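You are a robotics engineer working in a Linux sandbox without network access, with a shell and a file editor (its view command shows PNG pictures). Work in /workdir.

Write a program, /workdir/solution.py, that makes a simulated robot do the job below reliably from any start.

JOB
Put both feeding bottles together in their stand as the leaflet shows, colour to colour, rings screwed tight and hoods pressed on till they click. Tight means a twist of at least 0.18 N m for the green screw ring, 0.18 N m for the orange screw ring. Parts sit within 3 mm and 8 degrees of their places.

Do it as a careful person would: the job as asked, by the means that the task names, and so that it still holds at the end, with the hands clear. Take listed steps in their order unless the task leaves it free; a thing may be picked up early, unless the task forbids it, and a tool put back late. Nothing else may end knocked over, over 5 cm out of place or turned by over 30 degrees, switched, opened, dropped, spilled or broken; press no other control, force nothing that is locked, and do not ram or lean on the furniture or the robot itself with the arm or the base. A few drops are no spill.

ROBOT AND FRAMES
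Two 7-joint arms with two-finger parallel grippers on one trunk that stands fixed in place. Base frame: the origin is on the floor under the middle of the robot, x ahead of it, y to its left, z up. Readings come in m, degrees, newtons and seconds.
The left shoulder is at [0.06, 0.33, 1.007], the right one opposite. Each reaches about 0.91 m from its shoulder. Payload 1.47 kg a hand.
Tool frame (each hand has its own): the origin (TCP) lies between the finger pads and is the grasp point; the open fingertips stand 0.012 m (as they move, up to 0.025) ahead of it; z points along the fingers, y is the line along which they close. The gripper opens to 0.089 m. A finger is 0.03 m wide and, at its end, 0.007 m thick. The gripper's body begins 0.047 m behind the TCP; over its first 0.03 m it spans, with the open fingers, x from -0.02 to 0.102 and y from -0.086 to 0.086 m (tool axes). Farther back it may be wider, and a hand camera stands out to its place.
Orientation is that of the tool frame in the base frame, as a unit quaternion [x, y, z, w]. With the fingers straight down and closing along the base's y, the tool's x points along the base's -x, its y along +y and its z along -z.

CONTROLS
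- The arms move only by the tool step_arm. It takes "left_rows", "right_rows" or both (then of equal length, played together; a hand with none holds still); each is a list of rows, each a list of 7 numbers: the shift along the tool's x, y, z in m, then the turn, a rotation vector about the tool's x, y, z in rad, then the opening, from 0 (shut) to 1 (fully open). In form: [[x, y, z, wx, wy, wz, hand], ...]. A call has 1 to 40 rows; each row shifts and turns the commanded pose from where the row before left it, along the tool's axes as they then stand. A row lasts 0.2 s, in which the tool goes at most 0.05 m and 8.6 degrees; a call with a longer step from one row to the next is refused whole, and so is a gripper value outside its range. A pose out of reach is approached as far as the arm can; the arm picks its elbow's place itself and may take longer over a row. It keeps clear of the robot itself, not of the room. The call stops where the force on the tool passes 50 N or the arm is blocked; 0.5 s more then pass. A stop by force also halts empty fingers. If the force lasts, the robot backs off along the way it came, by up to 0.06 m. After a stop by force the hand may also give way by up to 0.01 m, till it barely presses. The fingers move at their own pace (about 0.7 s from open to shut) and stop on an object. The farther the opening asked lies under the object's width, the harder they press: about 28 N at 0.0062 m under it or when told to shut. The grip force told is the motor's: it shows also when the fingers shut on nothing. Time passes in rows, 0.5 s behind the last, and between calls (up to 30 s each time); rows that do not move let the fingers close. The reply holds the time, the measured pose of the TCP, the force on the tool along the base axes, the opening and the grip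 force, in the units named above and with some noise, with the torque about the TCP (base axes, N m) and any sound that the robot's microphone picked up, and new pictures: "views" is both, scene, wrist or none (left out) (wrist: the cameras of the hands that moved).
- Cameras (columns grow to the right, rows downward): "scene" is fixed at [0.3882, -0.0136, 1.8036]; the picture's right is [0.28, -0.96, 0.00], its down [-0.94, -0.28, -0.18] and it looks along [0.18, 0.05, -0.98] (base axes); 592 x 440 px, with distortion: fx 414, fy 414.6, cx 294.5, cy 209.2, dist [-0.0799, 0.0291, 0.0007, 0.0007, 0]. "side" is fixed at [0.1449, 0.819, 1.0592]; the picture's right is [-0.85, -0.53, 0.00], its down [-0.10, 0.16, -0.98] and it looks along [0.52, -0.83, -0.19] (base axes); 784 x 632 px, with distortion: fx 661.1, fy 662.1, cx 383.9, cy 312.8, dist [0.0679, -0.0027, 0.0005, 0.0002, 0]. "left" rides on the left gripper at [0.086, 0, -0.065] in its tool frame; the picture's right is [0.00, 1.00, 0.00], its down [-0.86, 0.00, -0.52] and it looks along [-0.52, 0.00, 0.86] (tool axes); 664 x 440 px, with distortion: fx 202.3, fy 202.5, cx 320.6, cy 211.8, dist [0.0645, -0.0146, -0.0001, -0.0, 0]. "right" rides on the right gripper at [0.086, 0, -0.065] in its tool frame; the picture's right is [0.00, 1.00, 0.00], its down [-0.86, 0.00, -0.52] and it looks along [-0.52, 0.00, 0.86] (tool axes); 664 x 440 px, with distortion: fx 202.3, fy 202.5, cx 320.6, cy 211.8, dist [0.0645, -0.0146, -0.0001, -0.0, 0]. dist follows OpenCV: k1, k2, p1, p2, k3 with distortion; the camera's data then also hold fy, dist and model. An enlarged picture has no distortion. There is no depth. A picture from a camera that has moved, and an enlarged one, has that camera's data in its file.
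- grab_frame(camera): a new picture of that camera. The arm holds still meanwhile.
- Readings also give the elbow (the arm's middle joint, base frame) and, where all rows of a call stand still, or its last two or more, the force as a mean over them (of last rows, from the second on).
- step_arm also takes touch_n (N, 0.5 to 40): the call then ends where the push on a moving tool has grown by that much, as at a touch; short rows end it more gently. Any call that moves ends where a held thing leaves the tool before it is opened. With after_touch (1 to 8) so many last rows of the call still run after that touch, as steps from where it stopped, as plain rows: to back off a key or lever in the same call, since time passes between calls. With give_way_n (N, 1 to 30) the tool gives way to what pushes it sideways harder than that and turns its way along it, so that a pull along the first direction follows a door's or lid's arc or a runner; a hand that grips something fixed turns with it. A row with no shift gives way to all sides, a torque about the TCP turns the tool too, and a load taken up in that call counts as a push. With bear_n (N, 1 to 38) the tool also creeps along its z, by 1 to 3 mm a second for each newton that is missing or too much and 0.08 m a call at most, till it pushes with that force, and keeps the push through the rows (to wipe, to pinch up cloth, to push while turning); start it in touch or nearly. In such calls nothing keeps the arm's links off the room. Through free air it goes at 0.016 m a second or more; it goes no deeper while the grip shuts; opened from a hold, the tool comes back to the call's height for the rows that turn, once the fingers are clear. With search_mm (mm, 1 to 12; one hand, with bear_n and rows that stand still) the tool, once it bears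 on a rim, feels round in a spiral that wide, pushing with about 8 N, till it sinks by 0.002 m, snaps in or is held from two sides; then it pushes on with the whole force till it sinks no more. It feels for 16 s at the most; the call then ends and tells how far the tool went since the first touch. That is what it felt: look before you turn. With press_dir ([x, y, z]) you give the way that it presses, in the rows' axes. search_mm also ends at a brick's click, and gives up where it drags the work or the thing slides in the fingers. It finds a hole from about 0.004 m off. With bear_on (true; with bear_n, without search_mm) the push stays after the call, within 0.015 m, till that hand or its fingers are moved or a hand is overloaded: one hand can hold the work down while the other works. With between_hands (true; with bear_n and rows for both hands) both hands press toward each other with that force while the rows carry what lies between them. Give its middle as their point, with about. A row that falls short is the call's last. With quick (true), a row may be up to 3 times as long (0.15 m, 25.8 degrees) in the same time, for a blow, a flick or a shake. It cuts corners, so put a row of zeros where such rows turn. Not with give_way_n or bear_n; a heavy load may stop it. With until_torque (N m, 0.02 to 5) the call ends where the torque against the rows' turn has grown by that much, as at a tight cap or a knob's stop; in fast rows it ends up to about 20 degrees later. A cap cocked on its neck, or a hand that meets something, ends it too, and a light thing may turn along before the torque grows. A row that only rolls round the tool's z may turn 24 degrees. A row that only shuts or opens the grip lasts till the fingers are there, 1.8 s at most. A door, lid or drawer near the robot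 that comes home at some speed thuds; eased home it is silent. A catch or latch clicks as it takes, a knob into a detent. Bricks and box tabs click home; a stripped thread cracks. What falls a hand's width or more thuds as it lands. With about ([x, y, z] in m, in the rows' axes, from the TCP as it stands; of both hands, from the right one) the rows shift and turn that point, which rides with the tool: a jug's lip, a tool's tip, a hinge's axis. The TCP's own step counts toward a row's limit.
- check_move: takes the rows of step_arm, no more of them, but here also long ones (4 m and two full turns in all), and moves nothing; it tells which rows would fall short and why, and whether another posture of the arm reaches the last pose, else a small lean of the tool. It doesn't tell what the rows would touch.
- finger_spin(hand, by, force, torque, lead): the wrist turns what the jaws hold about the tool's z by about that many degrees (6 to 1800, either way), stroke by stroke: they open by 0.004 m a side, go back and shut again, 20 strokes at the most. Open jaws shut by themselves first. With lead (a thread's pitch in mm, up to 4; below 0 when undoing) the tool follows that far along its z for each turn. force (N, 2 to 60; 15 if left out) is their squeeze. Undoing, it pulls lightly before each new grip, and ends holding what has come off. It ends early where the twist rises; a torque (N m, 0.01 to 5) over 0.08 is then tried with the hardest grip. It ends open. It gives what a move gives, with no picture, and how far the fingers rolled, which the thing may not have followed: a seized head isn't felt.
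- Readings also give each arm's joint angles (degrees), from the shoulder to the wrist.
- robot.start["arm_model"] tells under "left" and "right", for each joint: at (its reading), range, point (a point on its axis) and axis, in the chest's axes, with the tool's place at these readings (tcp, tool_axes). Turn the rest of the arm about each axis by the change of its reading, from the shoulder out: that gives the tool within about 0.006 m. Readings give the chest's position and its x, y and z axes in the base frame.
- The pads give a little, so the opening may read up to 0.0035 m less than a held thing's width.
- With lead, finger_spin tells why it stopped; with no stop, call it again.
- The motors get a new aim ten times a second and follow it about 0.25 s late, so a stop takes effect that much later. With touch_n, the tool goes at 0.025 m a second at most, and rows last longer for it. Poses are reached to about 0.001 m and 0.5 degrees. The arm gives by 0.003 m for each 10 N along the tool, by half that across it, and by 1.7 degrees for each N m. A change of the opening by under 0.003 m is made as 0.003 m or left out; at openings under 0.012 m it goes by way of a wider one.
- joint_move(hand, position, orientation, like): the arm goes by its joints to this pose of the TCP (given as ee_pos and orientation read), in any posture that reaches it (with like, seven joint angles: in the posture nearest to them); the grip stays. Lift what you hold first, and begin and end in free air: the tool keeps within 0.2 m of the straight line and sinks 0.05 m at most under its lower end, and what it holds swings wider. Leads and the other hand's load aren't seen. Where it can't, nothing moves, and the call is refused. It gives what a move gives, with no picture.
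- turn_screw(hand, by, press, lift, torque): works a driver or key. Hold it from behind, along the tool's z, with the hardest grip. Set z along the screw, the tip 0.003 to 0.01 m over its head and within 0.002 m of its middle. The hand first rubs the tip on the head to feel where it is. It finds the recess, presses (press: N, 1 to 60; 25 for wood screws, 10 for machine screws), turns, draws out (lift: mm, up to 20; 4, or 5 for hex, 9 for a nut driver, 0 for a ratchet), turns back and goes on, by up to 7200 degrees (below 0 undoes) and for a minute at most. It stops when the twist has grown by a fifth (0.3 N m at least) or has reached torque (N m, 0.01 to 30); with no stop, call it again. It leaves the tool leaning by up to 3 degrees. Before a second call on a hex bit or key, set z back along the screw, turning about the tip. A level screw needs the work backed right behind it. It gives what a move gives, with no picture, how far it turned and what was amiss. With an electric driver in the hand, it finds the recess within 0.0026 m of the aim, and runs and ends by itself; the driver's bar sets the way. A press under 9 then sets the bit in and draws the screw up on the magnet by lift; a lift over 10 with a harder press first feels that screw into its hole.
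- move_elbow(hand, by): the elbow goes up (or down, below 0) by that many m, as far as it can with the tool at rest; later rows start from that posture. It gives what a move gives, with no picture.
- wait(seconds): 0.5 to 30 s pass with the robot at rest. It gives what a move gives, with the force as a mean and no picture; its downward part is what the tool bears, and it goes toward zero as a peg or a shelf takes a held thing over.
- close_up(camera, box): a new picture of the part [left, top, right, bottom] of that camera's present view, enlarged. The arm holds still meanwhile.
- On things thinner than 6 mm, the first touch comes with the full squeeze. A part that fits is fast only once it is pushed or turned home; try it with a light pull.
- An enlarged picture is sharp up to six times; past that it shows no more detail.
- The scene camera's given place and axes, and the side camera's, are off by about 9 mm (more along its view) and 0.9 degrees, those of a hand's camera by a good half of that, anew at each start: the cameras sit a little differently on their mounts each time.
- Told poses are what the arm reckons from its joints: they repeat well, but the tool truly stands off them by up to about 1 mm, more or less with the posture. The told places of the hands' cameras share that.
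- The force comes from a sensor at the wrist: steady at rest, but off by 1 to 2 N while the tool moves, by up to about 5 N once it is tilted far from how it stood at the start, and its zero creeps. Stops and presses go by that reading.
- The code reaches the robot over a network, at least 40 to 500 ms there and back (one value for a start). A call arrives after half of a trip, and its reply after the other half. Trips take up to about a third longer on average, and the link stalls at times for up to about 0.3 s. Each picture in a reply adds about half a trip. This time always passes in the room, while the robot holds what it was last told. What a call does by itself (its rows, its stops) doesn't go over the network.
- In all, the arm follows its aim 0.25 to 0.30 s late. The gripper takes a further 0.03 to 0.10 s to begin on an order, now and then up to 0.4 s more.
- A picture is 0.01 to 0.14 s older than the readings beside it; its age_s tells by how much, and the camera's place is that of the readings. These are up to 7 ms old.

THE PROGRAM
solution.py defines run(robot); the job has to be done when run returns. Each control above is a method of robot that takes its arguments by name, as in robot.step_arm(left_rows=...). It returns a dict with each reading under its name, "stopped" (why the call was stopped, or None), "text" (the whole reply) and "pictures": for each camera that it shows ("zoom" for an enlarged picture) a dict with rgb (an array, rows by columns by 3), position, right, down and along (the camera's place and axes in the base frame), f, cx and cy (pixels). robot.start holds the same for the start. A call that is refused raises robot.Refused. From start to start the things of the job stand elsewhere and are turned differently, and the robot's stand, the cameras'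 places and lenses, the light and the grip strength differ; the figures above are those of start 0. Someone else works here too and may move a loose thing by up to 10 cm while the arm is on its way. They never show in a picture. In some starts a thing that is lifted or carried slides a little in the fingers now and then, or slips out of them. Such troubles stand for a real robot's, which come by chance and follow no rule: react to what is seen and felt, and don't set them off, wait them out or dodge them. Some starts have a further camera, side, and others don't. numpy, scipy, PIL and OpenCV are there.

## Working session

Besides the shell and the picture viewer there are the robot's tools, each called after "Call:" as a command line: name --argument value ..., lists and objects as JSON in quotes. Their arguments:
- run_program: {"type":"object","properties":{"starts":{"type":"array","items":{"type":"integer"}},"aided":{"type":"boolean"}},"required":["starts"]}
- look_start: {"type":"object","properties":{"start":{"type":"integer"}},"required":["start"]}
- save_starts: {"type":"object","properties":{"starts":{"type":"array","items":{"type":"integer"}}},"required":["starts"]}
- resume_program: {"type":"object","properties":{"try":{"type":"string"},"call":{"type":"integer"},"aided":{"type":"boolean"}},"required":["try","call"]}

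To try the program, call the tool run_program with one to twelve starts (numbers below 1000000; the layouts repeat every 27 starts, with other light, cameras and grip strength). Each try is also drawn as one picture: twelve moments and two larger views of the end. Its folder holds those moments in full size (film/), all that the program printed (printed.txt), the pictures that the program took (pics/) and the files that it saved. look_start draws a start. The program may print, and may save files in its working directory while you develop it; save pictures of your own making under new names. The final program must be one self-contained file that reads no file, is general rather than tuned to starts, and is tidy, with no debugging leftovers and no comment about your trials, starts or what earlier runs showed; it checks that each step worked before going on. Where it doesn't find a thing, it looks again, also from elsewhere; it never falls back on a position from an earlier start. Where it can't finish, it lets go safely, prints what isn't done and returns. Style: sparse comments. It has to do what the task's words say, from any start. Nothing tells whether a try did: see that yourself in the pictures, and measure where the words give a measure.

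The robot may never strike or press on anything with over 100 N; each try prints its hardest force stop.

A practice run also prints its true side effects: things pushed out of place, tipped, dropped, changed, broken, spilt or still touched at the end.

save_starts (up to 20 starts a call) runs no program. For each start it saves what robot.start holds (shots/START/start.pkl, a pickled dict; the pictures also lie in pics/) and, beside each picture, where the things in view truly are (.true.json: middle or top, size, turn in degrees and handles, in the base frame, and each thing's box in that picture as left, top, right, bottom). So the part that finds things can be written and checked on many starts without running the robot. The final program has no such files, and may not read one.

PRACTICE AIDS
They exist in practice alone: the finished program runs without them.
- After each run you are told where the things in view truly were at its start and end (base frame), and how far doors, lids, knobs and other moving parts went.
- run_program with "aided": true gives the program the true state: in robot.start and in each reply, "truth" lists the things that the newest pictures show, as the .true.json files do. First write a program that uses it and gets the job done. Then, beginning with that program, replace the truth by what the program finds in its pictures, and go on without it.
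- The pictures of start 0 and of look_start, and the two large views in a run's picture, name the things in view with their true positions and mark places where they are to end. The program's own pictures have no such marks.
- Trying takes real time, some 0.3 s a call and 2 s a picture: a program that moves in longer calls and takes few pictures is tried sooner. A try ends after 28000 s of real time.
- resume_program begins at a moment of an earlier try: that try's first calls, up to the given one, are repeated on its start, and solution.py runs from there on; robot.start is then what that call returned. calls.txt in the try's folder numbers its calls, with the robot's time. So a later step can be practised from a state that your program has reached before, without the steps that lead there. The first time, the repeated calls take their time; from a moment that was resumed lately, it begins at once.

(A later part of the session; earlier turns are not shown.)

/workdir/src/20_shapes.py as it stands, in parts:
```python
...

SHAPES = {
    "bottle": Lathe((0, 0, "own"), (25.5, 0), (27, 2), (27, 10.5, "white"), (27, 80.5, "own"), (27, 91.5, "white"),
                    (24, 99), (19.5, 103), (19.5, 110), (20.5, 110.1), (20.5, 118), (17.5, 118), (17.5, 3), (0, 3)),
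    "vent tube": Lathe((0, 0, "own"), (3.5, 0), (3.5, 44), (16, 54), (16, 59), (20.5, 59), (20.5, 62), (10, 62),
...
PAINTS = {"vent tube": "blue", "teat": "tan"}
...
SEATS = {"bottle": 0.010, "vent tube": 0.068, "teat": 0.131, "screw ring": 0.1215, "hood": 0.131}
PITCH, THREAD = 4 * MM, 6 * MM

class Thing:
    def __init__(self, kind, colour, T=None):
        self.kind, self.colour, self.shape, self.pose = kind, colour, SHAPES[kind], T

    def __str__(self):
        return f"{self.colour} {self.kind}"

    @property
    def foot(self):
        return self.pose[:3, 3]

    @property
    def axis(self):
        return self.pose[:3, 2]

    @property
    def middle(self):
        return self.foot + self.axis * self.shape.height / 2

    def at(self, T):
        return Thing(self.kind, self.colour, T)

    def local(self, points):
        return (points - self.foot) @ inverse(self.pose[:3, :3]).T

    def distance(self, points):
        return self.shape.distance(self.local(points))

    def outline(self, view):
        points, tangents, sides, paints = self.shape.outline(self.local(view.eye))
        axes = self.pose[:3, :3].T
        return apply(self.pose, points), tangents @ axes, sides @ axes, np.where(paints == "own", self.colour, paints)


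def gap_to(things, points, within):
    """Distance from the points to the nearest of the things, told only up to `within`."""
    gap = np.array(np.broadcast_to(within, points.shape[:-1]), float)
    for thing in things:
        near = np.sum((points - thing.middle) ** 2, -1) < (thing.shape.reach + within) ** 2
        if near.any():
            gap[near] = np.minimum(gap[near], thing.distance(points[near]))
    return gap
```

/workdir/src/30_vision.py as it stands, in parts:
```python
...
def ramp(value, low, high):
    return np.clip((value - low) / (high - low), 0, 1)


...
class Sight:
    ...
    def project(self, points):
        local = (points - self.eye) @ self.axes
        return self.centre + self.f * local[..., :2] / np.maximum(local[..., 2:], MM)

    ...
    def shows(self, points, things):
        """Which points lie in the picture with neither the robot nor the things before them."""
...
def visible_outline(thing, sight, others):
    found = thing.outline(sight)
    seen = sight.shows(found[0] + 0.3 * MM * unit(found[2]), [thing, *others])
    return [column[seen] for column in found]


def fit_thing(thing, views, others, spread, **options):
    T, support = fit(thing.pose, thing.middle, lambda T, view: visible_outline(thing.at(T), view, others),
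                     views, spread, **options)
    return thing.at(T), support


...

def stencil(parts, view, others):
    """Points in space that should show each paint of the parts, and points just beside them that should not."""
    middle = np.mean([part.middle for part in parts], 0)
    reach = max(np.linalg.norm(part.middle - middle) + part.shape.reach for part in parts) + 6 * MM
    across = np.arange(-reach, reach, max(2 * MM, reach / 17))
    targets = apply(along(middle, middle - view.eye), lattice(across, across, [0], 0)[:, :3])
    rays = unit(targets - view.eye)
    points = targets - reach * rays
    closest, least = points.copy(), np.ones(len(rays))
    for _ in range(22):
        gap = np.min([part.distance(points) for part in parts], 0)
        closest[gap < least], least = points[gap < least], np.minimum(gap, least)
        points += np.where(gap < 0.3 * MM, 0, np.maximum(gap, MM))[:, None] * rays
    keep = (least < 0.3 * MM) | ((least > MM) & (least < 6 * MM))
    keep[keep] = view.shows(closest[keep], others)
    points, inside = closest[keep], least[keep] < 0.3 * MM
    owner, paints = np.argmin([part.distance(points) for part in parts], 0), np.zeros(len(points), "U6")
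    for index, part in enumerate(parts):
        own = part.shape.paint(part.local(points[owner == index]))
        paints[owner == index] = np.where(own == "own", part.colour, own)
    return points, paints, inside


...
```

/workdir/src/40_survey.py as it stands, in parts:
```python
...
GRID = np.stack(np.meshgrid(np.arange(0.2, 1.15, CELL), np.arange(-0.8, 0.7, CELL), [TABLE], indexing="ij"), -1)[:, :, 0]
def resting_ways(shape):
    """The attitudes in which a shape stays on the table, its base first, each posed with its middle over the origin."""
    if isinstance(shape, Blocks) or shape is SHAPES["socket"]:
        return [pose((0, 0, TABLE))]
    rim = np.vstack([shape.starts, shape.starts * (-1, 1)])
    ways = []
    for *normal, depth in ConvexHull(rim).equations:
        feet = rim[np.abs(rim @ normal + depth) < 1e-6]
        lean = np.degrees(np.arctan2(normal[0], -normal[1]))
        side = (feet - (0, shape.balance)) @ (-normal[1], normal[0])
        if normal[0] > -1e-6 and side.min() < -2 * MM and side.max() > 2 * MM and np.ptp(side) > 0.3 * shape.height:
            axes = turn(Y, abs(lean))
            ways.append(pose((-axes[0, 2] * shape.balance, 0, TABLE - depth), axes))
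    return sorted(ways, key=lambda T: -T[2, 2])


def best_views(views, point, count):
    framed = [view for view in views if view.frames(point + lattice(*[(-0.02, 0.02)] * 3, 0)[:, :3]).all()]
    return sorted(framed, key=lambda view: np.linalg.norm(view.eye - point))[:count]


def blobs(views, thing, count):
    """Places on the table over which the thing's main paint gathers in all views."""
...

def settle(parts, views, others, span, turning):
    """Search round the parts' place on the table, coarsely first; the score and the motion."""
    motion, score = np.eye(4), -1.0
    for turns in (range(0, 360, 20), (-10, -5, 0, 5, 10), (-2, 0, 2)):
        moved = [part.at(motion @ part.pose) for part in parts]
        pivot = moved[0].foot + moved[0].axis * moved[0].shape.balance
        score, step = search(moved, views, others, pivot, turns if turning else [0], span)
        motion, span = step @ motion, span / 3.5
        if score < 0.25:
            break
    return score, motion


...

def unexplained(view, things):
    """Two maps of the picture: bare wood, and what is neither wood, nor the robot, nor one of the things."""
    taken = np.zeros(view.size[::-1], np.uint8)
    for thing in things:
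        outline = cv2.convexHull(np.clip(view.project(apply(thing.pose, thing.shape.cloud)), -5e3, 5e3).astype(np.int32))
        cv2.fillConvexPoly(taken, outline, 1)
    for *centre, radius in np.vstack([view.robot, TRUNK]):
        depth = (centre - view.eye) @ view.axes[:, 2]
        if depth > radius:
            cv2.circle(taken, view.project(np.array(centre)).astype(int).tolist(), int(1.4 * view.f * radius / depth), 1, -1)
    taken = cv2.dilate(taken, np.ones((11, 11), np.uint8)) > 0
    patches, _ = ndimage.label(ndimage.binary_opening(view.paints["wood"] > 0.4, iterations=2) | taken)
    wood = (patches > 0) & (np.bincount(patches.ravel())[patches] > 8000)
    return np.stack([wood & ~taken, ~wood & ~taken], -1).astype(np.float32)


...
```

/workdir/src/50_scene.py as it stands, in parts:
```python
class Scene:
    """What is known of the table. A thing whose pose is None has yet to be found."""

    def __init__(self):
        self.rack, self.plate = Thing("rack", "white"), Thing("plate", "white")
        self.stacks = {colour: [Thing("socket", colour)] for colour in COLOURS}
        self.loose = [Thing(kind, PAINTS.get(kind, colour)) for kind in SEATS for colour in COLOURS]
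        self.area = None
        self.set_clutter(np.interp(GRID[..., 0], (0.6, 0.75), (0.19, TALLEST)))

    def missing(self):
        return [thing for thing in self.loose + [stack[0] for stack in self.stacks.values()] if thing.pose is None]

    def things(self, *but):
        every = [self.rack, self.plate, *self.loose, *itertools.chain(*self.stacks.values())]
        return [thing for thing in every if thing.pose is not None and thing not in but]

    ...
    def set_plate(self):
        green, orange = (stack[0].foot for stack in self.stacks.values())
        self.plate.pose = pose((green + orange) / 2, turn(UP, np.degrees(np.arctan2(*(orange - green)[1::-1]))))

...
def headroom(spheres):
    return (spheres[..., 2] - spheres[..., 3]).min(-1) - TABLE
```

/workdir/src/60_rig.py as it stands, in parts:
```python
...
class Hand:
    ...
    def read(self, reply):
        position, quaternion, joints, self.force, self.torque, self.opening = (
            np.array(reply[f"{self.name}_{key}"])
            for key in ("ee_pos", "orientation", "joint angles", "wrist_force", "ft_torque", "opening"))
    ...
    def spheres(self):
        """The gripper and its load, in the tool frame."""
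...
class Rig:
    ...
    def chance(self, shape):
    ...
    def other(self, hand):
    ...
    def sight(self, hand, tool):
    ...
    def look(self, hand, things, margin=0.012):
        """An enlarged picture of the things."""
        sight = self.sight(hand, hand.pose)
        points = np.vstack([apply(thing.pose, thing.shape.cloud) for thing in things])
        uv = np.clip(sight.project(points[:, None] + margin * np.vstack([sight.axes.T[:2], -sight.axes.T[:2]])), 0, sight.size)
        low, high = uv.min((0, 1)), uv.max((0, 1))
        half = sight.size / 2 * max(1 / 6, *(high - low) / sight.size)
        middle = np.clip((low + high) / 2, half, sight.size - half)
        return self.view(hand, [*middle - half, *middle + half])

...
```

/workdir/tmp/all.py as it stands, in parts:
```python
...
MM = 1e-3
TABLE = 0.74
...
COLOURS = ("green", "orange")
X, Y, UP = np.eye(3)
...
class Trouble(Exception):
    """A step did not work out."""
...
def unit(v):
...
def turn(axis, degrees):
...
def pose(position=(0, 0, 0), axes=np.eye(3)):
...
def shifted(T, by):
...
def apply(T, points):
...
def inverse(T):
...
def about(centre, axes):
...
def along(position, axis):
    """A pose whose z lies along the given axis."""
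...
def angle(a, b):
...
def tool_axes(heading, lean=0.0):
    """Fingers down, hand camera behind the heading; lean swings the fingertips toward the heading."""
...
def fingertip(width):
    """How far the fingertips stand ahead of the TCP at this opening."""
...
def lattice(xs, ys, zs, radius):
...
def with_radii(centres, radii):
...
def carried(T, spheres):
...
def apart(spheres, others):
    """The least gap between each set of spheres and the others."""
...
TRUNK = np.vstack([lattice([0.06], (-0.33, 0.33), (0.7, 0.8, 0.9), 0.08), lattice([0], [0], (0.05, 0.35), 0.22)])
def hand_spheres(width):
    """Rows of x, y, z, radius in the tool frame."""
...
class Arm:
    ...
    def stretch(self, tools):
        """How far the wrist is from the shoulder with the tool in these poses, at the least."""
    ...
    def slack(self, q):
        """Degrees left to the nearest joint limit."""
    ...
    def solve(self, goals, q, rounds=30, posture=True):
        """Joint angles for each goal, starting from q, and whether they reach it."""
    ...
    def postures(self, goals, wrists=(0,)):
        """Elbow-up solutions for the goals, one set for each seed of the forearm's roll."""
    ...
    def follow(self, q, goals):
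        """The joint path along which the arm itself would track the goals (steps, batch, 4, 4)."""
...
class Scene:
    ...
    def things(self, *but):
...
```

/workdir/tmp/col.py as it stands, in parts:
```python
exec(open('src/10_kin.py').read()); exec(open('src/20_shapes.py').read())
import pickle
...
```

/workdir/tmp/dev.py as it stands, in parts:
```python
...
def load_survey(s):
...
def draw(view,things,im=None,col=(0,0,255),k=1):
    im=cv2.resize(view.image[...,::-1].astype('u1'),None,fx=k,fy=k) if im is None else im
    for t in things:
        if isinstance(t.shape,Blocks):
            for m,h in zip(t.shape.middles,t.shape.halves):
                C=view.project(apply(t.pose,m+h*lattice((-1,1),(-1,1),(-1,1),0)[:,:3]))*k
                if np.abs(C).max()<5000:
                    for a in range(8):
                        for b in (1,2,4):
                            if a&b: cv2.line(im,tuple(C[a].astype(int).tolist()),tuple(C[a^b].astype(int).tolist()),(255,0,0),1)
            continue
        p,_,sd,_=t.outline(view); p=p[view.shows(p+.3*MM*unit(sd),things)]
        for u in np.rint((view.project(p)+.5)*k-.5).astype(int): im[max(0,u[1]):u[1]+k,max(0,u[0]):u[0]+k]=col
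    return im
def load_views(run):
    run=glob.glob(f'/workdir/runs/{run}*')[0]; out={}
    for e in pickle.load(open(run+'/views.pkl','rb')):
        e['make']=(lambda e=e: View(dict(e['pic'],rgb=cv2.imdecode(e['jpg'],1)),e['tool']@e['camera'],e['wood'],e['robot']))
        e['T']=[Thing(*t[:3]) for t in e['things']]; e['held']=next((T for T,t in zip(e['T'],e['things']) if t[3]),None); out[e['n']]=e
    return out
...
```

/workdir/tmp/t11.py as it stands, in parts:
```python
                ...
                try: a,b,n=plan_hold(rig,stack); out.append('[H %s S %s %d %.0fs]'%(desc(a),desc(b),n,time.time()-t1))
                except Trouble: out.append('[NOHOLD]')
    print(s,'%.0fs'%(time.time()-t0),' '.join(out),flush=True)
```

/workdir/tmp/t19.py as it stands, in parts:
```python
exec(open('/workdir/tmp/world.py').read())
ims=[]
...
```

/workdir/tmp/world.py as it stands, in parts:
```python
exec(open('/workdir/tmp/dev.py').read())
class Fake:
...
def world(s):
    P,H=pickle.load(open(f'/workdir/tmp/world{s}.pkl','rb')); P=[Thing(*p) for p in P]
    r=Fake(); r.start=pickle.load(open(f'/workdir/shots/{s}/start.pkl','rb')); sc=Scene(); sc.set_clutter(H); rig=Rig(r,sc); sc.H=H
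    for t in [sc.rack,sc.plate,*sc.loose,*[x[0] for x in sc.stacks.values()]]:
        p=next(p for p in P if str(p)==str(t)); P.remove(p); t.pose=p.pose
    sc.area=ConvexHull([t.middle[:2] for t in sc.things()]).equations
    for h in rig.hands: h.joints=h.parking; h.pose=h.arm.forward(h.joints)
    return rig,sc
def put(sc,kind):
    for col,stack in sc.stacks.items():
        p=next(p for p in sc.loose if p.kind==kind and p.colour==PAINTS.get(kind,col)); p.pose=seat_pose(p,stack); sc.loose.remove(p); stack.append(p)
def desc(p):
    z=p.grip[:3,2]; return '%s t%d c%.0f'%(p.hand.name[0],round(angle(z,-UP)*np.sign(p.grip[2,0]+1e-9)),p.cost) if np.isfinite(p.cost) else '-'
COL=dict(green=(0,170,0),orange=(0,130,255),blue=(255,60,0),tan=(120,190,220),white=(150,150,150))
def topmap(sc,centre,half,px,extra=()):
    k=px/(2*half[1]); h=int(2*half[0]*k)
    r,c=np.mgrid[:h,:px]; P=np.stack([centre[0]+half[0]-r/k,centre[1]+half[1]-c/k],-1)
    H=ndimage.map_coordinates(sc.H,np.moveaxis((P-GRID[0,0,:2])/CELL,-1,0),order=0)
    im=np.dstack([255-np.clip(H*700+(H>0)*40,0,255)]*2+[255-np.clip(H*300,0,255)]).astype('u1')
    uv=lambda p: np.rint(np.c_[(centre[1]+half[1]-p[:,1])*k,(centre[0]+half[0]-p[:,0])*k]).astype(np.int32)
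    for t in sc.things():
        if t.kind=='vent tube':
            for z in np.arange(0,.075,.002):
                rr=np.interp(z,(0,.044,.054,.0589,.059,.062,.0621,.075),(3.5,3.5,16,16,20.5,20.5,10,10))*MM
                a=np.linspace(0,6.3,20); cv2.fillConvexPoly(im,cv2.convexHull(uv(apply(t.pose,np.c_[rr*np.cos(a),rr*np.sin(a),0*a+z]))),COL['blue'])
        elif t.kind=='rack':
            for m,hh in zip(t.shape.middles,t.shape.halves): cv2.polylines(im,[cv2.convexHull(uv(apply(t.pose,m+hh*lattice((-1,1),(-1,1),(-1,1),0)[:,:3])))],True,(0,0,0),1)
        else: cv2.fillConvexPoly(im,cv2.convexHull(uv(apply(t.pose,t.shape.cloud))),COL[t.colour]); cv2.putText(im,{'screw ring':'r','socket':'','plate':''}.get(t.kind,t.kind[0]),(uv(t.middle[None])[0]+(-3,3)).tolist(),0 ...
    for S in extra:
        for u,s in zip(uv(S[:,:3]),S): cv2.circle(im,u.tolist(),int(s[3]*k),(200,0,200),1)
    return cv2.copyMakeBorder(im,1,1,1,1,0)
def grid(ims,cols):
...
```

View /workdir/tmp/a.png

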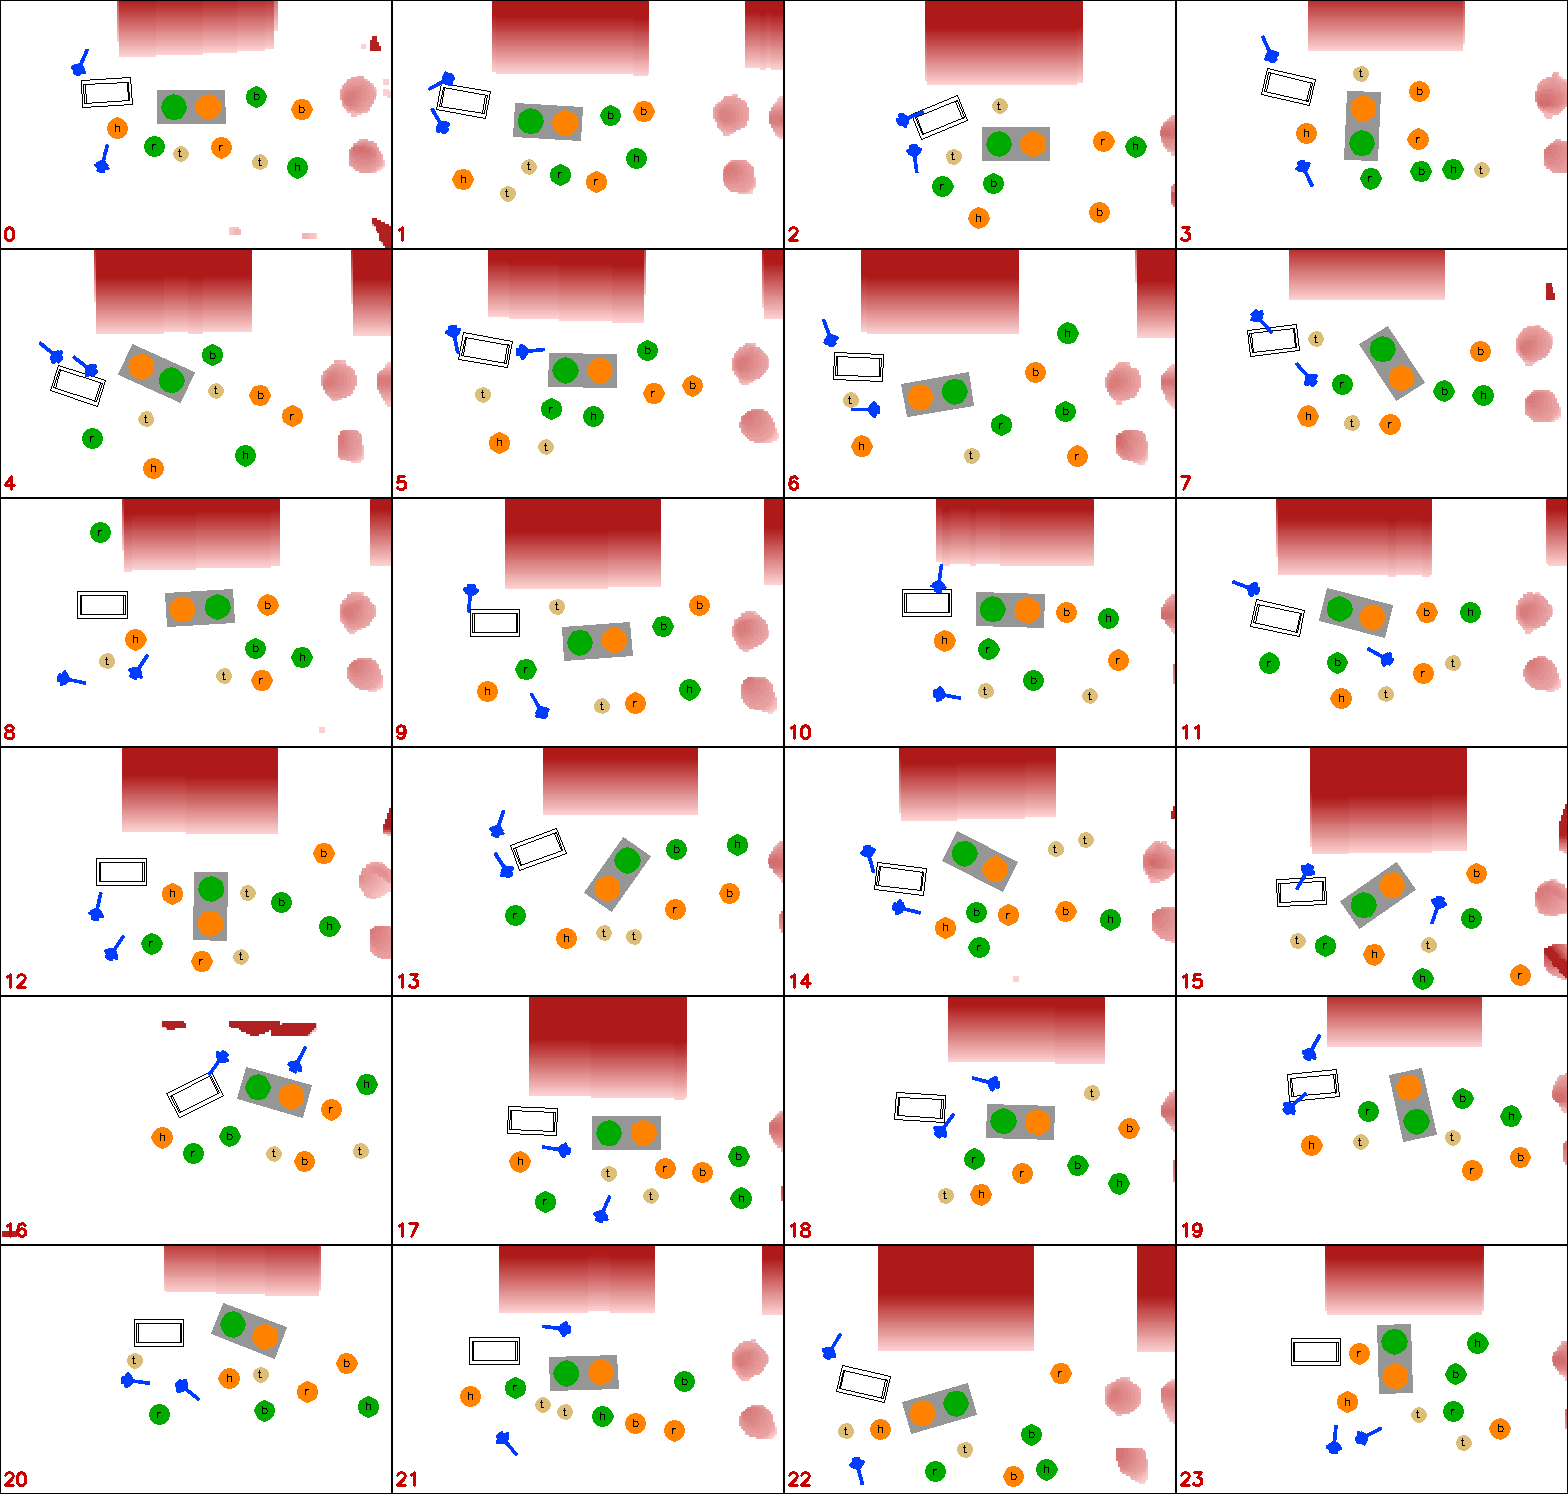

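```bash
cd /workdir; cp -r src src_ctx4; python - <<'E'
f='src/20_shapes.py'; s=open(f).read()
s=s.replace('''

SHAPES = {''','''

class Pile:
    """A socket and the parts on it, each posed in the socket's frame."""

    def __init__(self, *layers):
        self.layers, self.cloud = layers, np.vstack([layer.cloud for layer in layers])
        self.radius, self.balance = layers[0].shape.radius, layers[0].shape.balance
        self.height = max(layer.foot[2] + layer.shape.height for layer in layers)
        self.reach = np.hypot(self.radius, self.height / 2)

    def distance(self, points):
        return np.min([layer.distance(points) for layer in self.layers], 0)

    def paint(self, points):
        nearest = np.argmin([layer.distance(points) for layer in self.layers], 0)
        return np.array([layer.paint(points) for layer in self.layers])[nearest, np.arange(len(points))]

    def outline(self, eye):
        # A bottle has play in its socket, so the socket counts only while it is empty.
        return [np.concatenate(column) for column in zip(*(layer.outline(eye) for layer in self.layers[1:] or self.layers))]


SHAPES = {''')
a=s.index('class Thing:'); b=s.index('def gap_to')
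s=s[:a]+'''class Thing:
    """A shape with its pose, which is None while the thing has yet to be found."""

    def __init__(self, kind, colour, T=None, shape=None):
        self.kind, self.colour, self.shape = kind, colour, shape or SHAPES[kind]
        self.pose, self.last = T, None

    def __str__(self):
        return f"{self.colour} {self.kind}"

    @property
    def foot(self):
        return self.pose[:3, 3]

    @property
    def axis(self):
        return self.pose[:3, 2]

    @property
    def middle(self):
        return self.foot + self.axis * self.shape.height / 2

    @property
    def cloud(self):
        return apply(self.pose, self.shape.cloud)

    def at(self, T):
        return Thing(self.kind, self.colour, T, self.shape)

    def lose(self):
        if self.pose is not None:
            self.pose, self.last = None, self.pose

    def local(self, points):
        return (points - self.foot) @ inverse(self.pose[:3, :3]).T

    def distance(self, points):
        return self.shape.distance(self.local(points))

    def paint(self, points):
        paints = self.shape.paint(self.local(points))
        return np.where(paints == "own", self.colour, paints)

    def outline(self, eye):
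        points, tangents, sides, paints = self.shape.outline(self.local(eye))
        axes = self.pose[:3, :3].T
        return apply(self.pose, points), tangents @ axes, sides @ axes, np.where(paints == "own", self.colour, paints)


'''+s[b:]
open(f,'w').write(s)

f='src/30_vision.py'; s=open(f).read()
s=s.replace("found = thing.outline(sight)","found = thing.outline(sight.eye)")
a=s.index('def stencil')
s=s[:a]+'''def stencil(thing, view, others):
    """Points in space that should show each paint of the thing, and points just beside it that should not."""
    reach = thing.shape.reach + 6 * MM
    across = np.arange(-reach, reach, np.clip(reach / 17, 2 * MM, 4.5 * MM))
    targets = apply(along(thing.middle, thing.middle - view.eye), lattice(across, across, [0], 0)[:, :3])
    rays = unit(targets - view.eye)
    points = targets - reach * rays
    closest, least = points.copy(), np.ones(len(rays))
    for _ in range(22):
        gap = thing.distance(points)
        closest[gap < least], least = points[gap < least], np.minimum(gap, least)
        points += np.where(gap < 0.3 * MM, 0, np.maximum(gap, MM))[:, None] * rays
    keep = (least < 0.3 * MM) | ((least > MM) & (least < 6 * MM))
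    keep[keep] = view.shows(closest[keep], others)
    return closest[keep], thing.paint(closest[keep]), least[keep] < 0.3 * MM


def match(thing, views, others, shifts=np.zeros((1, 3))):
    """How well the thing, moved by each shift, covers its colours in the pictures: 1 at best, -1 if unseen."""
    rows = []
    for view in views:
        points, paints, inside = stencil(thing, view, others)
        rows.append((view.share(points + shifts[:, None], paints).T, paints, inside))
    share, paints, inside = (np.concatenate(column) for column in zip(*rows))
    if inside.sum() < 25 or inside.all():
        return np.full(len(shifts), -1.0)
    kinds = [inside & (paints == paint) for paint in np.unique(paints[inside])]
    cover = np.average([share[kind].mean(0) for kind in kinds], 0, [np.sqrt(kind.sum()) for kind in kinds])
    return cover - share[~inside].mean(0)


def search(thing, views, others, pivot, turns, span, axes=np.eye(3)):
    """The best of these turns about the axes' z and of the shifts across it: the score and the thing so moved."""
    steps = np.linspace(-span, span, 9)
    shifts, best = lattice(steps, steps, [0], 0)[:, :3] @ axes.T, (-1.0, thing)
    for degrees in turns:
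        turned = about(pivot, turn(axes[:, 2], degrees)) @ thing.pose
        scores = match(thing.at(turned), views, others, shifts)
        if scores.max() > best[0]:
            best = scores.max(), thing.at(shifted(turned, shifts[scores.argmax()]))
    return best
'''
open(f,'w').write(s)

f='src/40_survey.py'; s=open(f).read()
s=s.replace('''if isinstance(shape, Blocks) or shape is SHAPES["socket"]:''','''if not isinstance(shape, Lathe):''')
a=s.index('def settle'); b=s.index('def unexplained')
s=s[:a]+'''def settle(thing, views, others, span):
    """Search round the thing's place on the table, coarsely first; the score and the thing so moved."""
    turning = thing.kind == "rack" or abs(thing.axis[2]) < 0.99
    for turns in (range(0, 360, 20), (-10, -5, 0, 5, 10), (-2, 0, 2)):
        pivot = thing.foot + thing.axis * thing.shape.balance
        score, thing = search(thing, views, others, pivot, turns if turning else [0], span)
        span /= 3.5
        if score < 0.25:
            break
    return score, thing


def refine(thing, views, others, spread=3):
    """Fit a thing that rests on the table; one that lies may also turn and rock."""
    lying = abs(thing.axis[2]) < 0.99
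    return fit_thing(thing, views, others, (spread, spread, 2, 5, 5, 5) if lying else (spread, spread, 0, 0, 0, 0))


def sightings(thing, views, known, guesses):
    """The places near the guessed poses where the thing may rest, each with a rating."""
    found = []
    for trial in map(thing.at, guesses):
        near = best_views(views, trial.middle, 4)
        if near and not any(overlap(trial, other) for other in known):
            (score, trial), support = settle(trial, near, known, 0.018), 1
            if score > 0.25 and thing.kind != "rack":
                trial, support = refine(trial, near, known)
            found.append((score * support * (score > 0.25), trial))
    return found


def overlap(thing, other):
    return other.kind != "plate" and np.linalg.norm((thing.middle - other.middle)[:2]) < 0.022


def locate(wanted, views, known, ways):
    """Give the wanted things the best-rated places that nothing else has taken."""
    known, rated = list(known), []
    for thing in {str(thing): thing for thing in wanted}.values():
        guesses = [shifted(way, place) for way in resting_ways(thing.shape)[ways] for place in blobs(views, thing.at(way), 10)]
        rated += sightings(thing, views, known, guesses)
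    for thing in wanted:
        if thing.last is not None and ways.start is None:
            steps = np.arange(-3, 4) * 0.03 if thing.kind == "stack" else [0]
            rated += sightings(thing, views, known, shifted(thing.last, lattice(steps, steps, [0], 0)[:, :3]))
    for rating, trial in sorted(rated, key=lambda sighting: -sighting[0]):
        thing = next((thing for thing in wanted if thing.pose is None and str(thing) == str(trial)), None)
        if thing and rating > (0.7 if thing.kind == "rack" else 0.15) and not any(overlap(trial, other) for other in known):
            thing.pose = trial.pose
            known.append(thing)


'''+s[b:]
s=s.replace("view.project(apply(thing.pose, thing.shape.cloud))","view.project(thing.cloud)")
open(f,'w').write(s)

f='src/50_scene.py'; s=open(f).read()
s=s.replace('"""What is known of the table. A thing whose pose is None has yet to be found."""','"""What is known of the table."""')
s=s.replace('''self.stacks = {colour: [Thing("socket", colour)] for colour in COLOURS}''','''self.stacks = [Thing("stack", colour, shape=Pile(Thing("socket", colour, pose()))) for colour in COLOURS]''')
s=s.replace("for thing in self.loose + [stack[0] for stack in self.stacks.values()] if","for thing in self.loose + self.stacks if")
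s=s.replace("*itertools.chain(*self.stacks.values())]","*self.stacks]")
s=s.replace("(stack[0].foot for stack in self.stacks.values())","(stack.foot for stack in self.stacks)")
open(f,'w').write(s)

f='src/60_rig.py'; s=open(f).read()
s=s.replace("np.vstack([apply(thing.pose, thing.shape.cloud) for thing in things])","np.vstack([thing.cloud for thing in things])")
open(f,'w').write(s)

f='tmp/dev.py'; s=open(f).read()
s=s.replace("t.outline(view)","t.outline(view.eye)")
s=s.replace("e['T']=[Thing(*t[:3]) for t in e['things']]","e['T']=[mk(t) for t in e['things']]")
s=s.replace("def load_views","def mk(t): return Thing(*t[:3],shape=Pile(*[Thing(*l) for l in t[4]]) if t[0]=='stack' else None)\ndef load_views")
s=s.replace("-.045*R","-.046*R").replace("+.045*R","+.046*R")
open(f,'w').write(s)
E
cat > src/70_plan.py <<'E'


# ---------------------------------------------------------------- choosing grasps

PAD, PLAY, RISE, LIFT, STRADDLE = 0.0153, 0.01, 0.13, 0.08, 0.045
WRISTS = (0, -100, 100)
ROLLS = pose(axes=turn(UP, np.arange(0, -360, -15)))
# A grasp: the width that is gripped, the opening to ask for, the tool's poses on the part (roll, variant), their costs.
Grasp = collections.namedtuple("Grasp", "width order grips costs", defaults=[0])
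Plan = collections.namedtuple("Plan", "cost hand grasp grip joints slant", defaults=[False])


def grip_poses(width, floor, tilts, inset=1):
    """Tool poses on a part, tilted from its axis (camera up), with the pads' lowest corner at the floor's height."""
    tilts = np.asarray(tilts, float)
    axes, side = tool_axes(0, -tilts), np.sign(tilts)
    corner = np.column_stack([-side * PAD, 0 * side, np.full(len(side), fingertip(width))])
    inward = np.column_stack([side * np.interp(abs(tilts), (0, 30), (PAD, 0.006)), 0 * side,
                              -np.interp(abs(tilts), (45, 90), (0.004, 0.012))])
    offset = axes @ corner[..., None] + inset * (axes @ inward[..., None]) * np.array([[1], [1], [0]])
    return ROLLS[:, None] @ pose(floor * UP - offset[..., 0], axes)


def grasp_of(width, order, floors, tilts=range(-45, 91, 15), **options):
    grips = np.concatenate([grip_poses(width, floor, tilts, **options) for floor in floors], 1)
    return Grasp(width, order, grips, np.tile(0.2 * np.maximum(-np.array(tilts), 0), len(floors)))


def pinch_of(width, order, level, tilts, sides):
    """Tool poses with the fingertips just past the part's axis at this level."""
    return Grasp(width, order, ROLLS[:, None] @ np.array([
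        pose(level * UP, tool_axes(0, sign * tilt)) @ pose((side, 0, 0.005 - fingertip(width)))
        for tilt in tilts for sign in (-1, 1) for side in sides]))


def by_knob(tilts):
    """Tilted by about 53 degrees, the camera sees a vent tube end-on, and cannot tell how it hangs."""
    grasp = grasp_of(0.02, 0.009, [0.0635], tilts)
    return grasp._replace(costs=grasp.costs + 25 * ramp(np.abs(tilts - 53), 30, 15))


GRASPS = {"bottle": grasp_of(0.054, 0.046, [0.056]),
          "vent tube": by_knob(np.arange(-90, 91, 10)),
          "teat": grasp_of(0.031, 0.0275, [0.0045]),
          "screw ring": grasp_of(0.0546, 0.046, [0.0025]),
          "hood": grasp_of(0.0548, 0.0485, [0.004])}
# Grasps that serve only to fetch a part out of a corner.
FETCHING = {"vent tube": [pinch_of(0.007, 0, 0.026, range(60, 151, 15), [0]),
                          pinch_of(0.041, 0.033, 0.0605, range(30, 151, 15), (-0.009, 0, 0.009))]}
HOLDING = grasp_of(0.054, 0.044, (0.039, 0.047), (55, 65, 75, 85))
SCREWING = grasp_of(0.0546, 0.046, [SEATS["screw ring"] - 0.002], range(-15, 46, 15))
PRESSING = grasp_of(0.013, 0.013, [SEATS["hood"] + SHAPES["hood"].height], range(0, 46, 15), inset=0)


def squeeze(room):
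    return np.where(room < 1.5 * MM, np.inf, 40 * ramp(room, 12 * MM, 2 * MM) ** 2)


def backed_off(tools, distances, slant=False):
    """Poses on the way to the tool poses. It leads straight down, but at its end so that the fingers straddle the part."""
    y, z = tools[..., :3, 1], tools[..., :3, 2]
    way, near = -z if slant else unit(UP - y[..., 2:] * y), np.minimum(distances, STRADDLE)
    return shifted(tools, np.multiply.outer(near, way - UP) + np.multiply.outer(distances, UP + 0 * way))


def posture_cost(rig, hand, q, but):
    arm, links = hand.arm, hand.arm.spheres(q)[..., 3:, :]
    room = np.min([rig.scene.room(links, but), headroom(links), apart(links, TRUNK)], 0)
    return (squeeze(room / 2) + 25 * ramp(arm.slack(q), 25, 0) ** 2 + 25 * ramp(np.degrees(q[..., 3]), 55, 25) ** 2
            + np.abs(q[..., [2, 4, 6]]) @ (2, 1, 1))


def rate(rig, hand, tools, width, rise, but, target=None, slant=False):
    """The cost of coming down into each tool pose, and the joint angles from which that way begins."""
    shape, tools, arm = tools.shape[:-2], tools.reshape(-1, 4, 4), hand.arm
    lean = angle(tools[:, :3, 2], -UP)
    usable = (lean < 100) & (np.abs(tools[:, 2, 1]) < 0.8) & (arm.stretch(tools) < 0.645)
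    cost, joints = np.where(usable, 0.15 * lean, np.inf), np.zeros((len(tools), 7))
    live = np.flatnonzero(np.isfinite(cost))
    if len(live):
        shut = carried(tools[live], hand_spheres(width))
        swept = carried(backed_off(tools[live], rise * np.linspace(0, 1, 9) ** 1.7, slant), hand_spheres(width + PLAY))
        room = np.minimum(rig.scene.room(swept, but, 12 * MM).min(0), rig.scene.room(shut, but, 12 * MM))
        cost[live] += squeeze(room) + squeeze(3 * np.minimum(headroom(shut), headroom(swept[0])))
        if target:
            grazed = (gap_to([target], swept[..., :3], swept[..., 3] + MM) - swept[..., 3]).min((0, 2)) < 0.5 * MM
            cost[live[grazed]] = np.inf
    live = np.flatnonzero(np.isfinite(cost))
    if len(live):
        way = backed_off(tools[live], rise * np.linspace(1, 0, 4), slant)
        tops, reached = arm.postures(way[0], WRISTS)
        path, good = arm.follow(tops, np.tile(way, (1, len(WRISTS), 1, 1)))
        strain = np.where(reached & good, posture_cost(rig, hand, path, but).max(0), np.inf).reshape(len(WRISTS), -1)
        cost[live] += strain.min(0)
        joints[live] = tops.reshape(len(WRISTS), -1, 7)[strain.argmin(0), np.arange(len(live))]
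    return cost.reshape(shape), joints.reshape(*shape, 7)


def cheapest(rig, hand, grasp, grips, cost, joints):
    """The plan of least cost; after a setback chance has a say, so that the next try differs."""
    choice = np.unravel_index(np.argmin(cost + rig.chance(cost.shape)), cost.shape)
    return Plan(cost[choice], hand, grasp, grips[choice], joints[choice])


def best(plans):
    return min(plans, key=lambda plan: plan.cost)


def seat_pose(part, stack):
    return shifted(stack.pose, SEATS[part.kind] * UP)


def seated(part, stack, within):
    miss = part.middle - part.at(seat_pose(part, stack)).middle
    return max(np.hypot(*miss[:2]), abs(miss[2])) < within and angle(part.axis, UP) < 6


def plan_pick(rig, hand, part, grasp, stack=None, slant=False):
    """How to take the part; if a stack is given, so that the same hand can seat it there."""
    cost, joints = rate(rig, hand, part.pose @ grasp.grips, grasp.width, RISE, [part], part, slant)
    usable = np.isfinite(cost).any(0)
    if stack and usable.any():
        tools = seat_pose(part, stack) @ grasp.grips[:, usable]
        cost[:, usable] += rate(rig, hand, tools, grasp.width, LIFT, [part, stack])[0].min(0)
        cost += grasp.costs
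    return cheapest(rig, hand, grasp, grasp.grips, cost + 5 * slant, joints)._replace(slant=slant)


def plan_transfer(rig, part, stack):
    return best(plan_pick(rig, hand, part, GRASPS[part.kind], stack) for hand in rig.hands)


def plan_fetch(rig, part):
    return best(plan_pick(rig, hand, part, grasp, slant=slant) for hand in rig.hands for slant in (False, True)
                for grasp in [GRASPS[part.kind], *FETCHING.get(part.kind, [])])


def plan_lift(rig, hand):
    """Two shifts of the tool that bring the part just gripped out from among its neighbours."""
    firsts = np.vstack([STRADDLE * UP, *(turn(UP, range(0, 360, 30)) @ way for way in ((0.03, 0, 0.035), (0.05, 0, 0.018)))])
    lasts = np.column_stack([firsts[:, :2], np.full(len(firsts), 0.1)])
    tools = shifted(hand.aim, np.concatenate([np.linspace(0 * firsts, firsts, 8)[1:], np.linspace(firsts, lasts, 5)[1:]]))
    room = rig.scene.room(carried(tools, hand.spheres()), [hand.held], 8 * MM)
    reached = hand.arm.follow(np.tile(hand.joints, (len(firsts), 1)), tools[[3, 6, -1]])[1]
    choice = np.argmin(np.sum(np.maximum(5 * MM - room, 0), 0) + 0.1 * np.hypot(*firsts.T[:2]) + ~reached)
    return firsts[choice], lasts[choice]


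def plan_put(rig, hand, stack):
    """A free place on the table for the part in the hand, from which it is easily brought to the stack."""
    part, scene, options = hand.held, rig.scene, []
    spots = GRID[::4, ::4].reshape(-1, 3)
    spots = spots[(spots[:, :2] @ scene.area[:, :2].T + scene.area[:, 2]).max(1) < -0.01]
    room = np.minimum(scene.room(with_radii(spots[:, None] + 0.015 * UP, 0), [part], 0.09), 0.09)
    wish = np.linalg.norm(spots[:, :2] - (0.5, part.foot[1] / 3), axis=1) - 6 * room + rig.chance(len(spots)) / 100
    present, fingers = part.pose, hand_spheres(hand.grasp.width)
    while len(options) < 9 and np.isfinite(wish).any():
        spot = spots[wish.argmin()]
        wish[np.linalg.norm(spots - spot, axis=1) < 0.07] = np.inf
        for way in resting_ways(part.shape):
            if way[2, 2] > -0.5:
                places = pose(spot - TABLE * UP) @ ROLLS[:, None] @ way @ (ROLLS if way[2, 2] < 0.99 else ROLLS[:1])
                fall = np.clip(3 * MM - headroom(carried(places @ inverse(hand.grip), fingers)), 0, 6 * MM)
                raised = shifted(places, fall[..., None] * UP)
                cost, joints = rate(rig, hand, raised @ inverse(hand.grip), hand.grasp.width, RISE, [part])
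                cost += 2 * fall / MM
                cost += squeeze(scene.room(with_radii(apply(places[:, :1], part.shape.cloud), 0.01), [part]))
                for roll in np.argsort(cost.min(1))[:12:4]:
                    plan = cheapest(rig, hand, hand.grasp, raised[roll], cost[roll], joints[roll])
                    if np.isfinite(plan.cost):
                        part.pose = places[roll, 0]
                        options.append(plan._replace(cost=plan.cost + min(plan_transfer(rig, part, stack).cost, 200)))
                        part.pose = present
    if not options:
        raise Trouble(f"there is no place to put the {part} down")
    return best(options)


def plan_hold(rig, stack):
    """A side grasp on the bottle for one hand, and a stroke round the ring for the other that keeps clear of it."""
    holds, grips = HOLDING.grips, SCREWING.grips
    found = np.inf, None, None, 0
    for holder in rig.hands:
        screwer = rig.other(holder)
        hold_cost, hold_joints = rate(rig, holder, stack.pose @ holds, HOLDING.width, RISE + 0.02, [stack])
        tools = shifted(stack.pose @ grips, -THREAD * UP)
        cost, joints = rate(rig, screwer, tools, SCREWING.width, RISE, [stack])
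        for steps in (6, 3):
            strokes = np.array([np.roll(tools, -k, 0) for k in range(steps + 1)])
            stroke_cost = np.max([np.roll(cost, -k, 0) for k in range(steps + 1)], 0) + 8 * (6 - steps)
            live = np.isfinite(stroke_cost)
            if not live.any():
                continue
            way = np.concatenate([backed_off(strokes[0, live], RISE * np.array([2, 1]) / 3), strokes[:, live]])
            path, good = screwer.arm.follow(joints[live], way)
            stroke_cost = np.where(good, stroke_cost[live] + posture_cost(rig, screwer, path, [stack]).max(0) / 2, np.inf)
            jaws, links = carried(way, hand_spheres(SCREWING.width + PLAY)), screwer.arm.spheres(path)
            for flat in np.argsort(hold_cost, None)[:40]:
                hold = np.unravel_index(flat, hold_cost.shape)
                worth = np.flatnonzero(hold_cost[hold] + stroke_cost < found[0])
                if len(worth):
                    tool = stack.pose @ holds[hold]
                    q = holder.arm.solve(tool[None], hold_joints[hold], 10, posture=False)[0][0]
                    fingers, arm = carried(tool, hand_spheres(HOLDING.width)), holder.arm.spheres(q)
                    room = np.min([apart(jaws[:, worth], fingers), apart(jaws[:, worth], arm) / 3,
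                                   apart(links[:, worth], np.vstack([fingers, arm])) / 4], (0, 1))
                    total = hold_cost[hold] + stroke_cost[worth] + squeeze(room) + rig.chance(room.shape)
                    if total.min() < found[0]:
                        k = worth[total.argmin()]
                        found = (total.min(), Plan(hold_cost[hold], holder, HOLDING, holds[hold], hold_joints[hold]),
                                 Plan(stroke_cost[k], screwer, SCREWING, grips[live][k], joints[live][k]), 15 * steps)
    if found[1] is None:
        raise Trouble(f"the two hands find no room at the {stack}")
    return found[1:]
E
python - <<'E'
f='/workdir/tmp/world.py'; s=open(f).read()
s=s.replace("P=[Thing(*p) for p in P]","P=[Thing(*p) if p[0] not in('socket','stack') else Thing('stack',p[1],p[2],1) for p in P]")
s=s.replace("*[x[0] for x in sc.stacks.values()]]","*sc.stacks]")
a=s.index('def put('); b=s.index('def desc')
s=s[:a]+'''def put(sc,p,stack):
    sc.loose.remove(p); stack.shape=Pile(*stack.shape.layers,p.at(pose(SEATS[p.kind]*UP)))
'''+s[b:]
s=s.replace("'socket':''","'stack':''").replace("return '%s t%d c%.0f'%(p.hand.name[0],","return '%s%s w%.0f t%d c%.0f'%(p.hand.name[0],'S'*p.slant,p.grasp.width/MM,")
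open(f,'w').write(s)
E
cat > tmp/t20.py <<'E'
exec(open('/workdir/tmp/world.py').read())
for s in map(int,sys.argv[1:]):
    rig,sc=world(s); t0=time.time(); out=[]; sc.stacks.sort(key=lambda t:-t.foot[0])
    for kind in SEATS:
        for stack in sc.stacks:
            pl,p=min([(plan_transfer(rig,p,stack),p) for p in sc.loose if p.kind==kind and p.colour==PAINTS.get(kind,stack.colour)],key=lambda c:c[0].cost)
            if pl.cost>45: out.append('%s(%.2f,%.2f):%s|F %s;'%(kind[0],*p.middle[:2],desc(pl),desc(plan_fetch(rig,p))))
            put(sc,p,stack)
        if kind=='screw ring':
            for stack in sc.stacks:
                try: a,b,n=plan_hold(rig,stack); out+=['[H %s S %s %d]'%(desc(a),desc(b),n)]*int(a.cost+b.cost>80 or n<90)
                except Trouble: out.append('[NOHOLD]')
    print(s,'%.0fs'%(time.time()-t0),' '.join(out),flush=True)
E
(python tmp/t20.py $(seq 0 11) > tmp/o1.txt 2>&1 &  python tmp/t20.py $(seq 12 23) > tmp/o2.txt 2>&1; wait); cat tmp/o1.txt tmp/o2.txt
```

```text
0 7s v(0.82,0.34):l w20 t-50 c88|F lS w41 t-60 c17;
1 10s v(0.76,0.42):-|F -;
2 12s 
3 14s v(0.85,0.31):-|F l w41 t-60 c4; t(0.79,0.06):-|F -; [H r w54 t75 c15 S l w55 t0 c25 45]
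4 13s v(0.71,0.42):-|F l w41 t-75 c1; v(0.67,0.33):-|F l w41 t-60 c88; [H l w54 t75 c16 S r w55 t30 c38 45] [H r w54 t75 c15 S l w55 t0 c26 45]
5 8s v(0.71,0.19):-|F l w7 t-75 c1;
6 13s 
7 10s [H l w54 t65 c13 S r w55 t30 c49 45] [H l w54 t75 c15 S r w55 t0 c25 45]
8 7s 
9 13s 
10 10s v(0.77,0.14):-|F l w7 t-75 c8;
11 10s v(0.75,0.37):l w20 t90 c59|F l w41 t-75 c2; [H r w54 t75 c21 S l w55 t0 c29 45]
12 20s [H l w54 t65 c10 S r w55 t-15 c29 45]
13 14s [H r w54 t85 c17 S l w55 t30 c34 45] [H r w54 t75 c19 S l w55 t0 c25 45]
14 7s [H l w54 t65 c15 S r w55 t30 c35 45]
15 14s 
16 7s v(0.81,-0.24):-|F r w41 t-75 c39; v(0.80,-0.03):-|F rS w41 t105 c32; [H l w54 t85 c21 S r w55 t15 c28 45]
17 12s 
18 9s 
19 7s [H l w54 t65 c16 S r w55 t30 c35 45]
20 5s [NOHOLD]
21 10s 
22 16s 
23 12s [H l w54 t65 c15 S r w55 t30 c49 45] [H l w54 t75 c15 S r w55 t0 c25 45]
```

```bash
cd /workdir; cat > tmp/t21.py <<'E'
exec(open('/workdir/tmp/world.py').read())
ims=[]
for s,c in ((1,(.76,.42)),(4,(.67,.33))):
    rig,sc=world(s); ims.append(topmap(sc,c,(.09,.09),330))
    views,*_=load_survey(54+s)
    for v in best_views(views,np.r_[c,TABLE+.02],3):
        u=v.project(np.r_[c,TABLE+.02]).astype(int); im=draw(v,[t for t in sc.things() if t.kind in('rack','vent tube')],k=2)
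        im=cv2.copyMakeBorder(im,200,200,200,200,0); ims.append(im[2*u[1]+34:2*u[1]+366,2*u[0]+34:2*u[0]+366])
    while len(ims)%4: ims.append(ims[0]*0)
    for t in sc.loose:
        if t.kind=='vent tube': print(t.middle,t.axis)
grid(ims,4)
E
python tmp/t21.py
```

```text
[0.66 0.43 0.75] [-0.82 -0.49  0.29]
[0.76 0.42 0.75] [ 0.45 -0.85  0.27]
[0.71 0.42 0.75] [-0.62 -0.73  0.28]
[0.67 0.33 0.75] [-0.59 -0.76  0.28]
```

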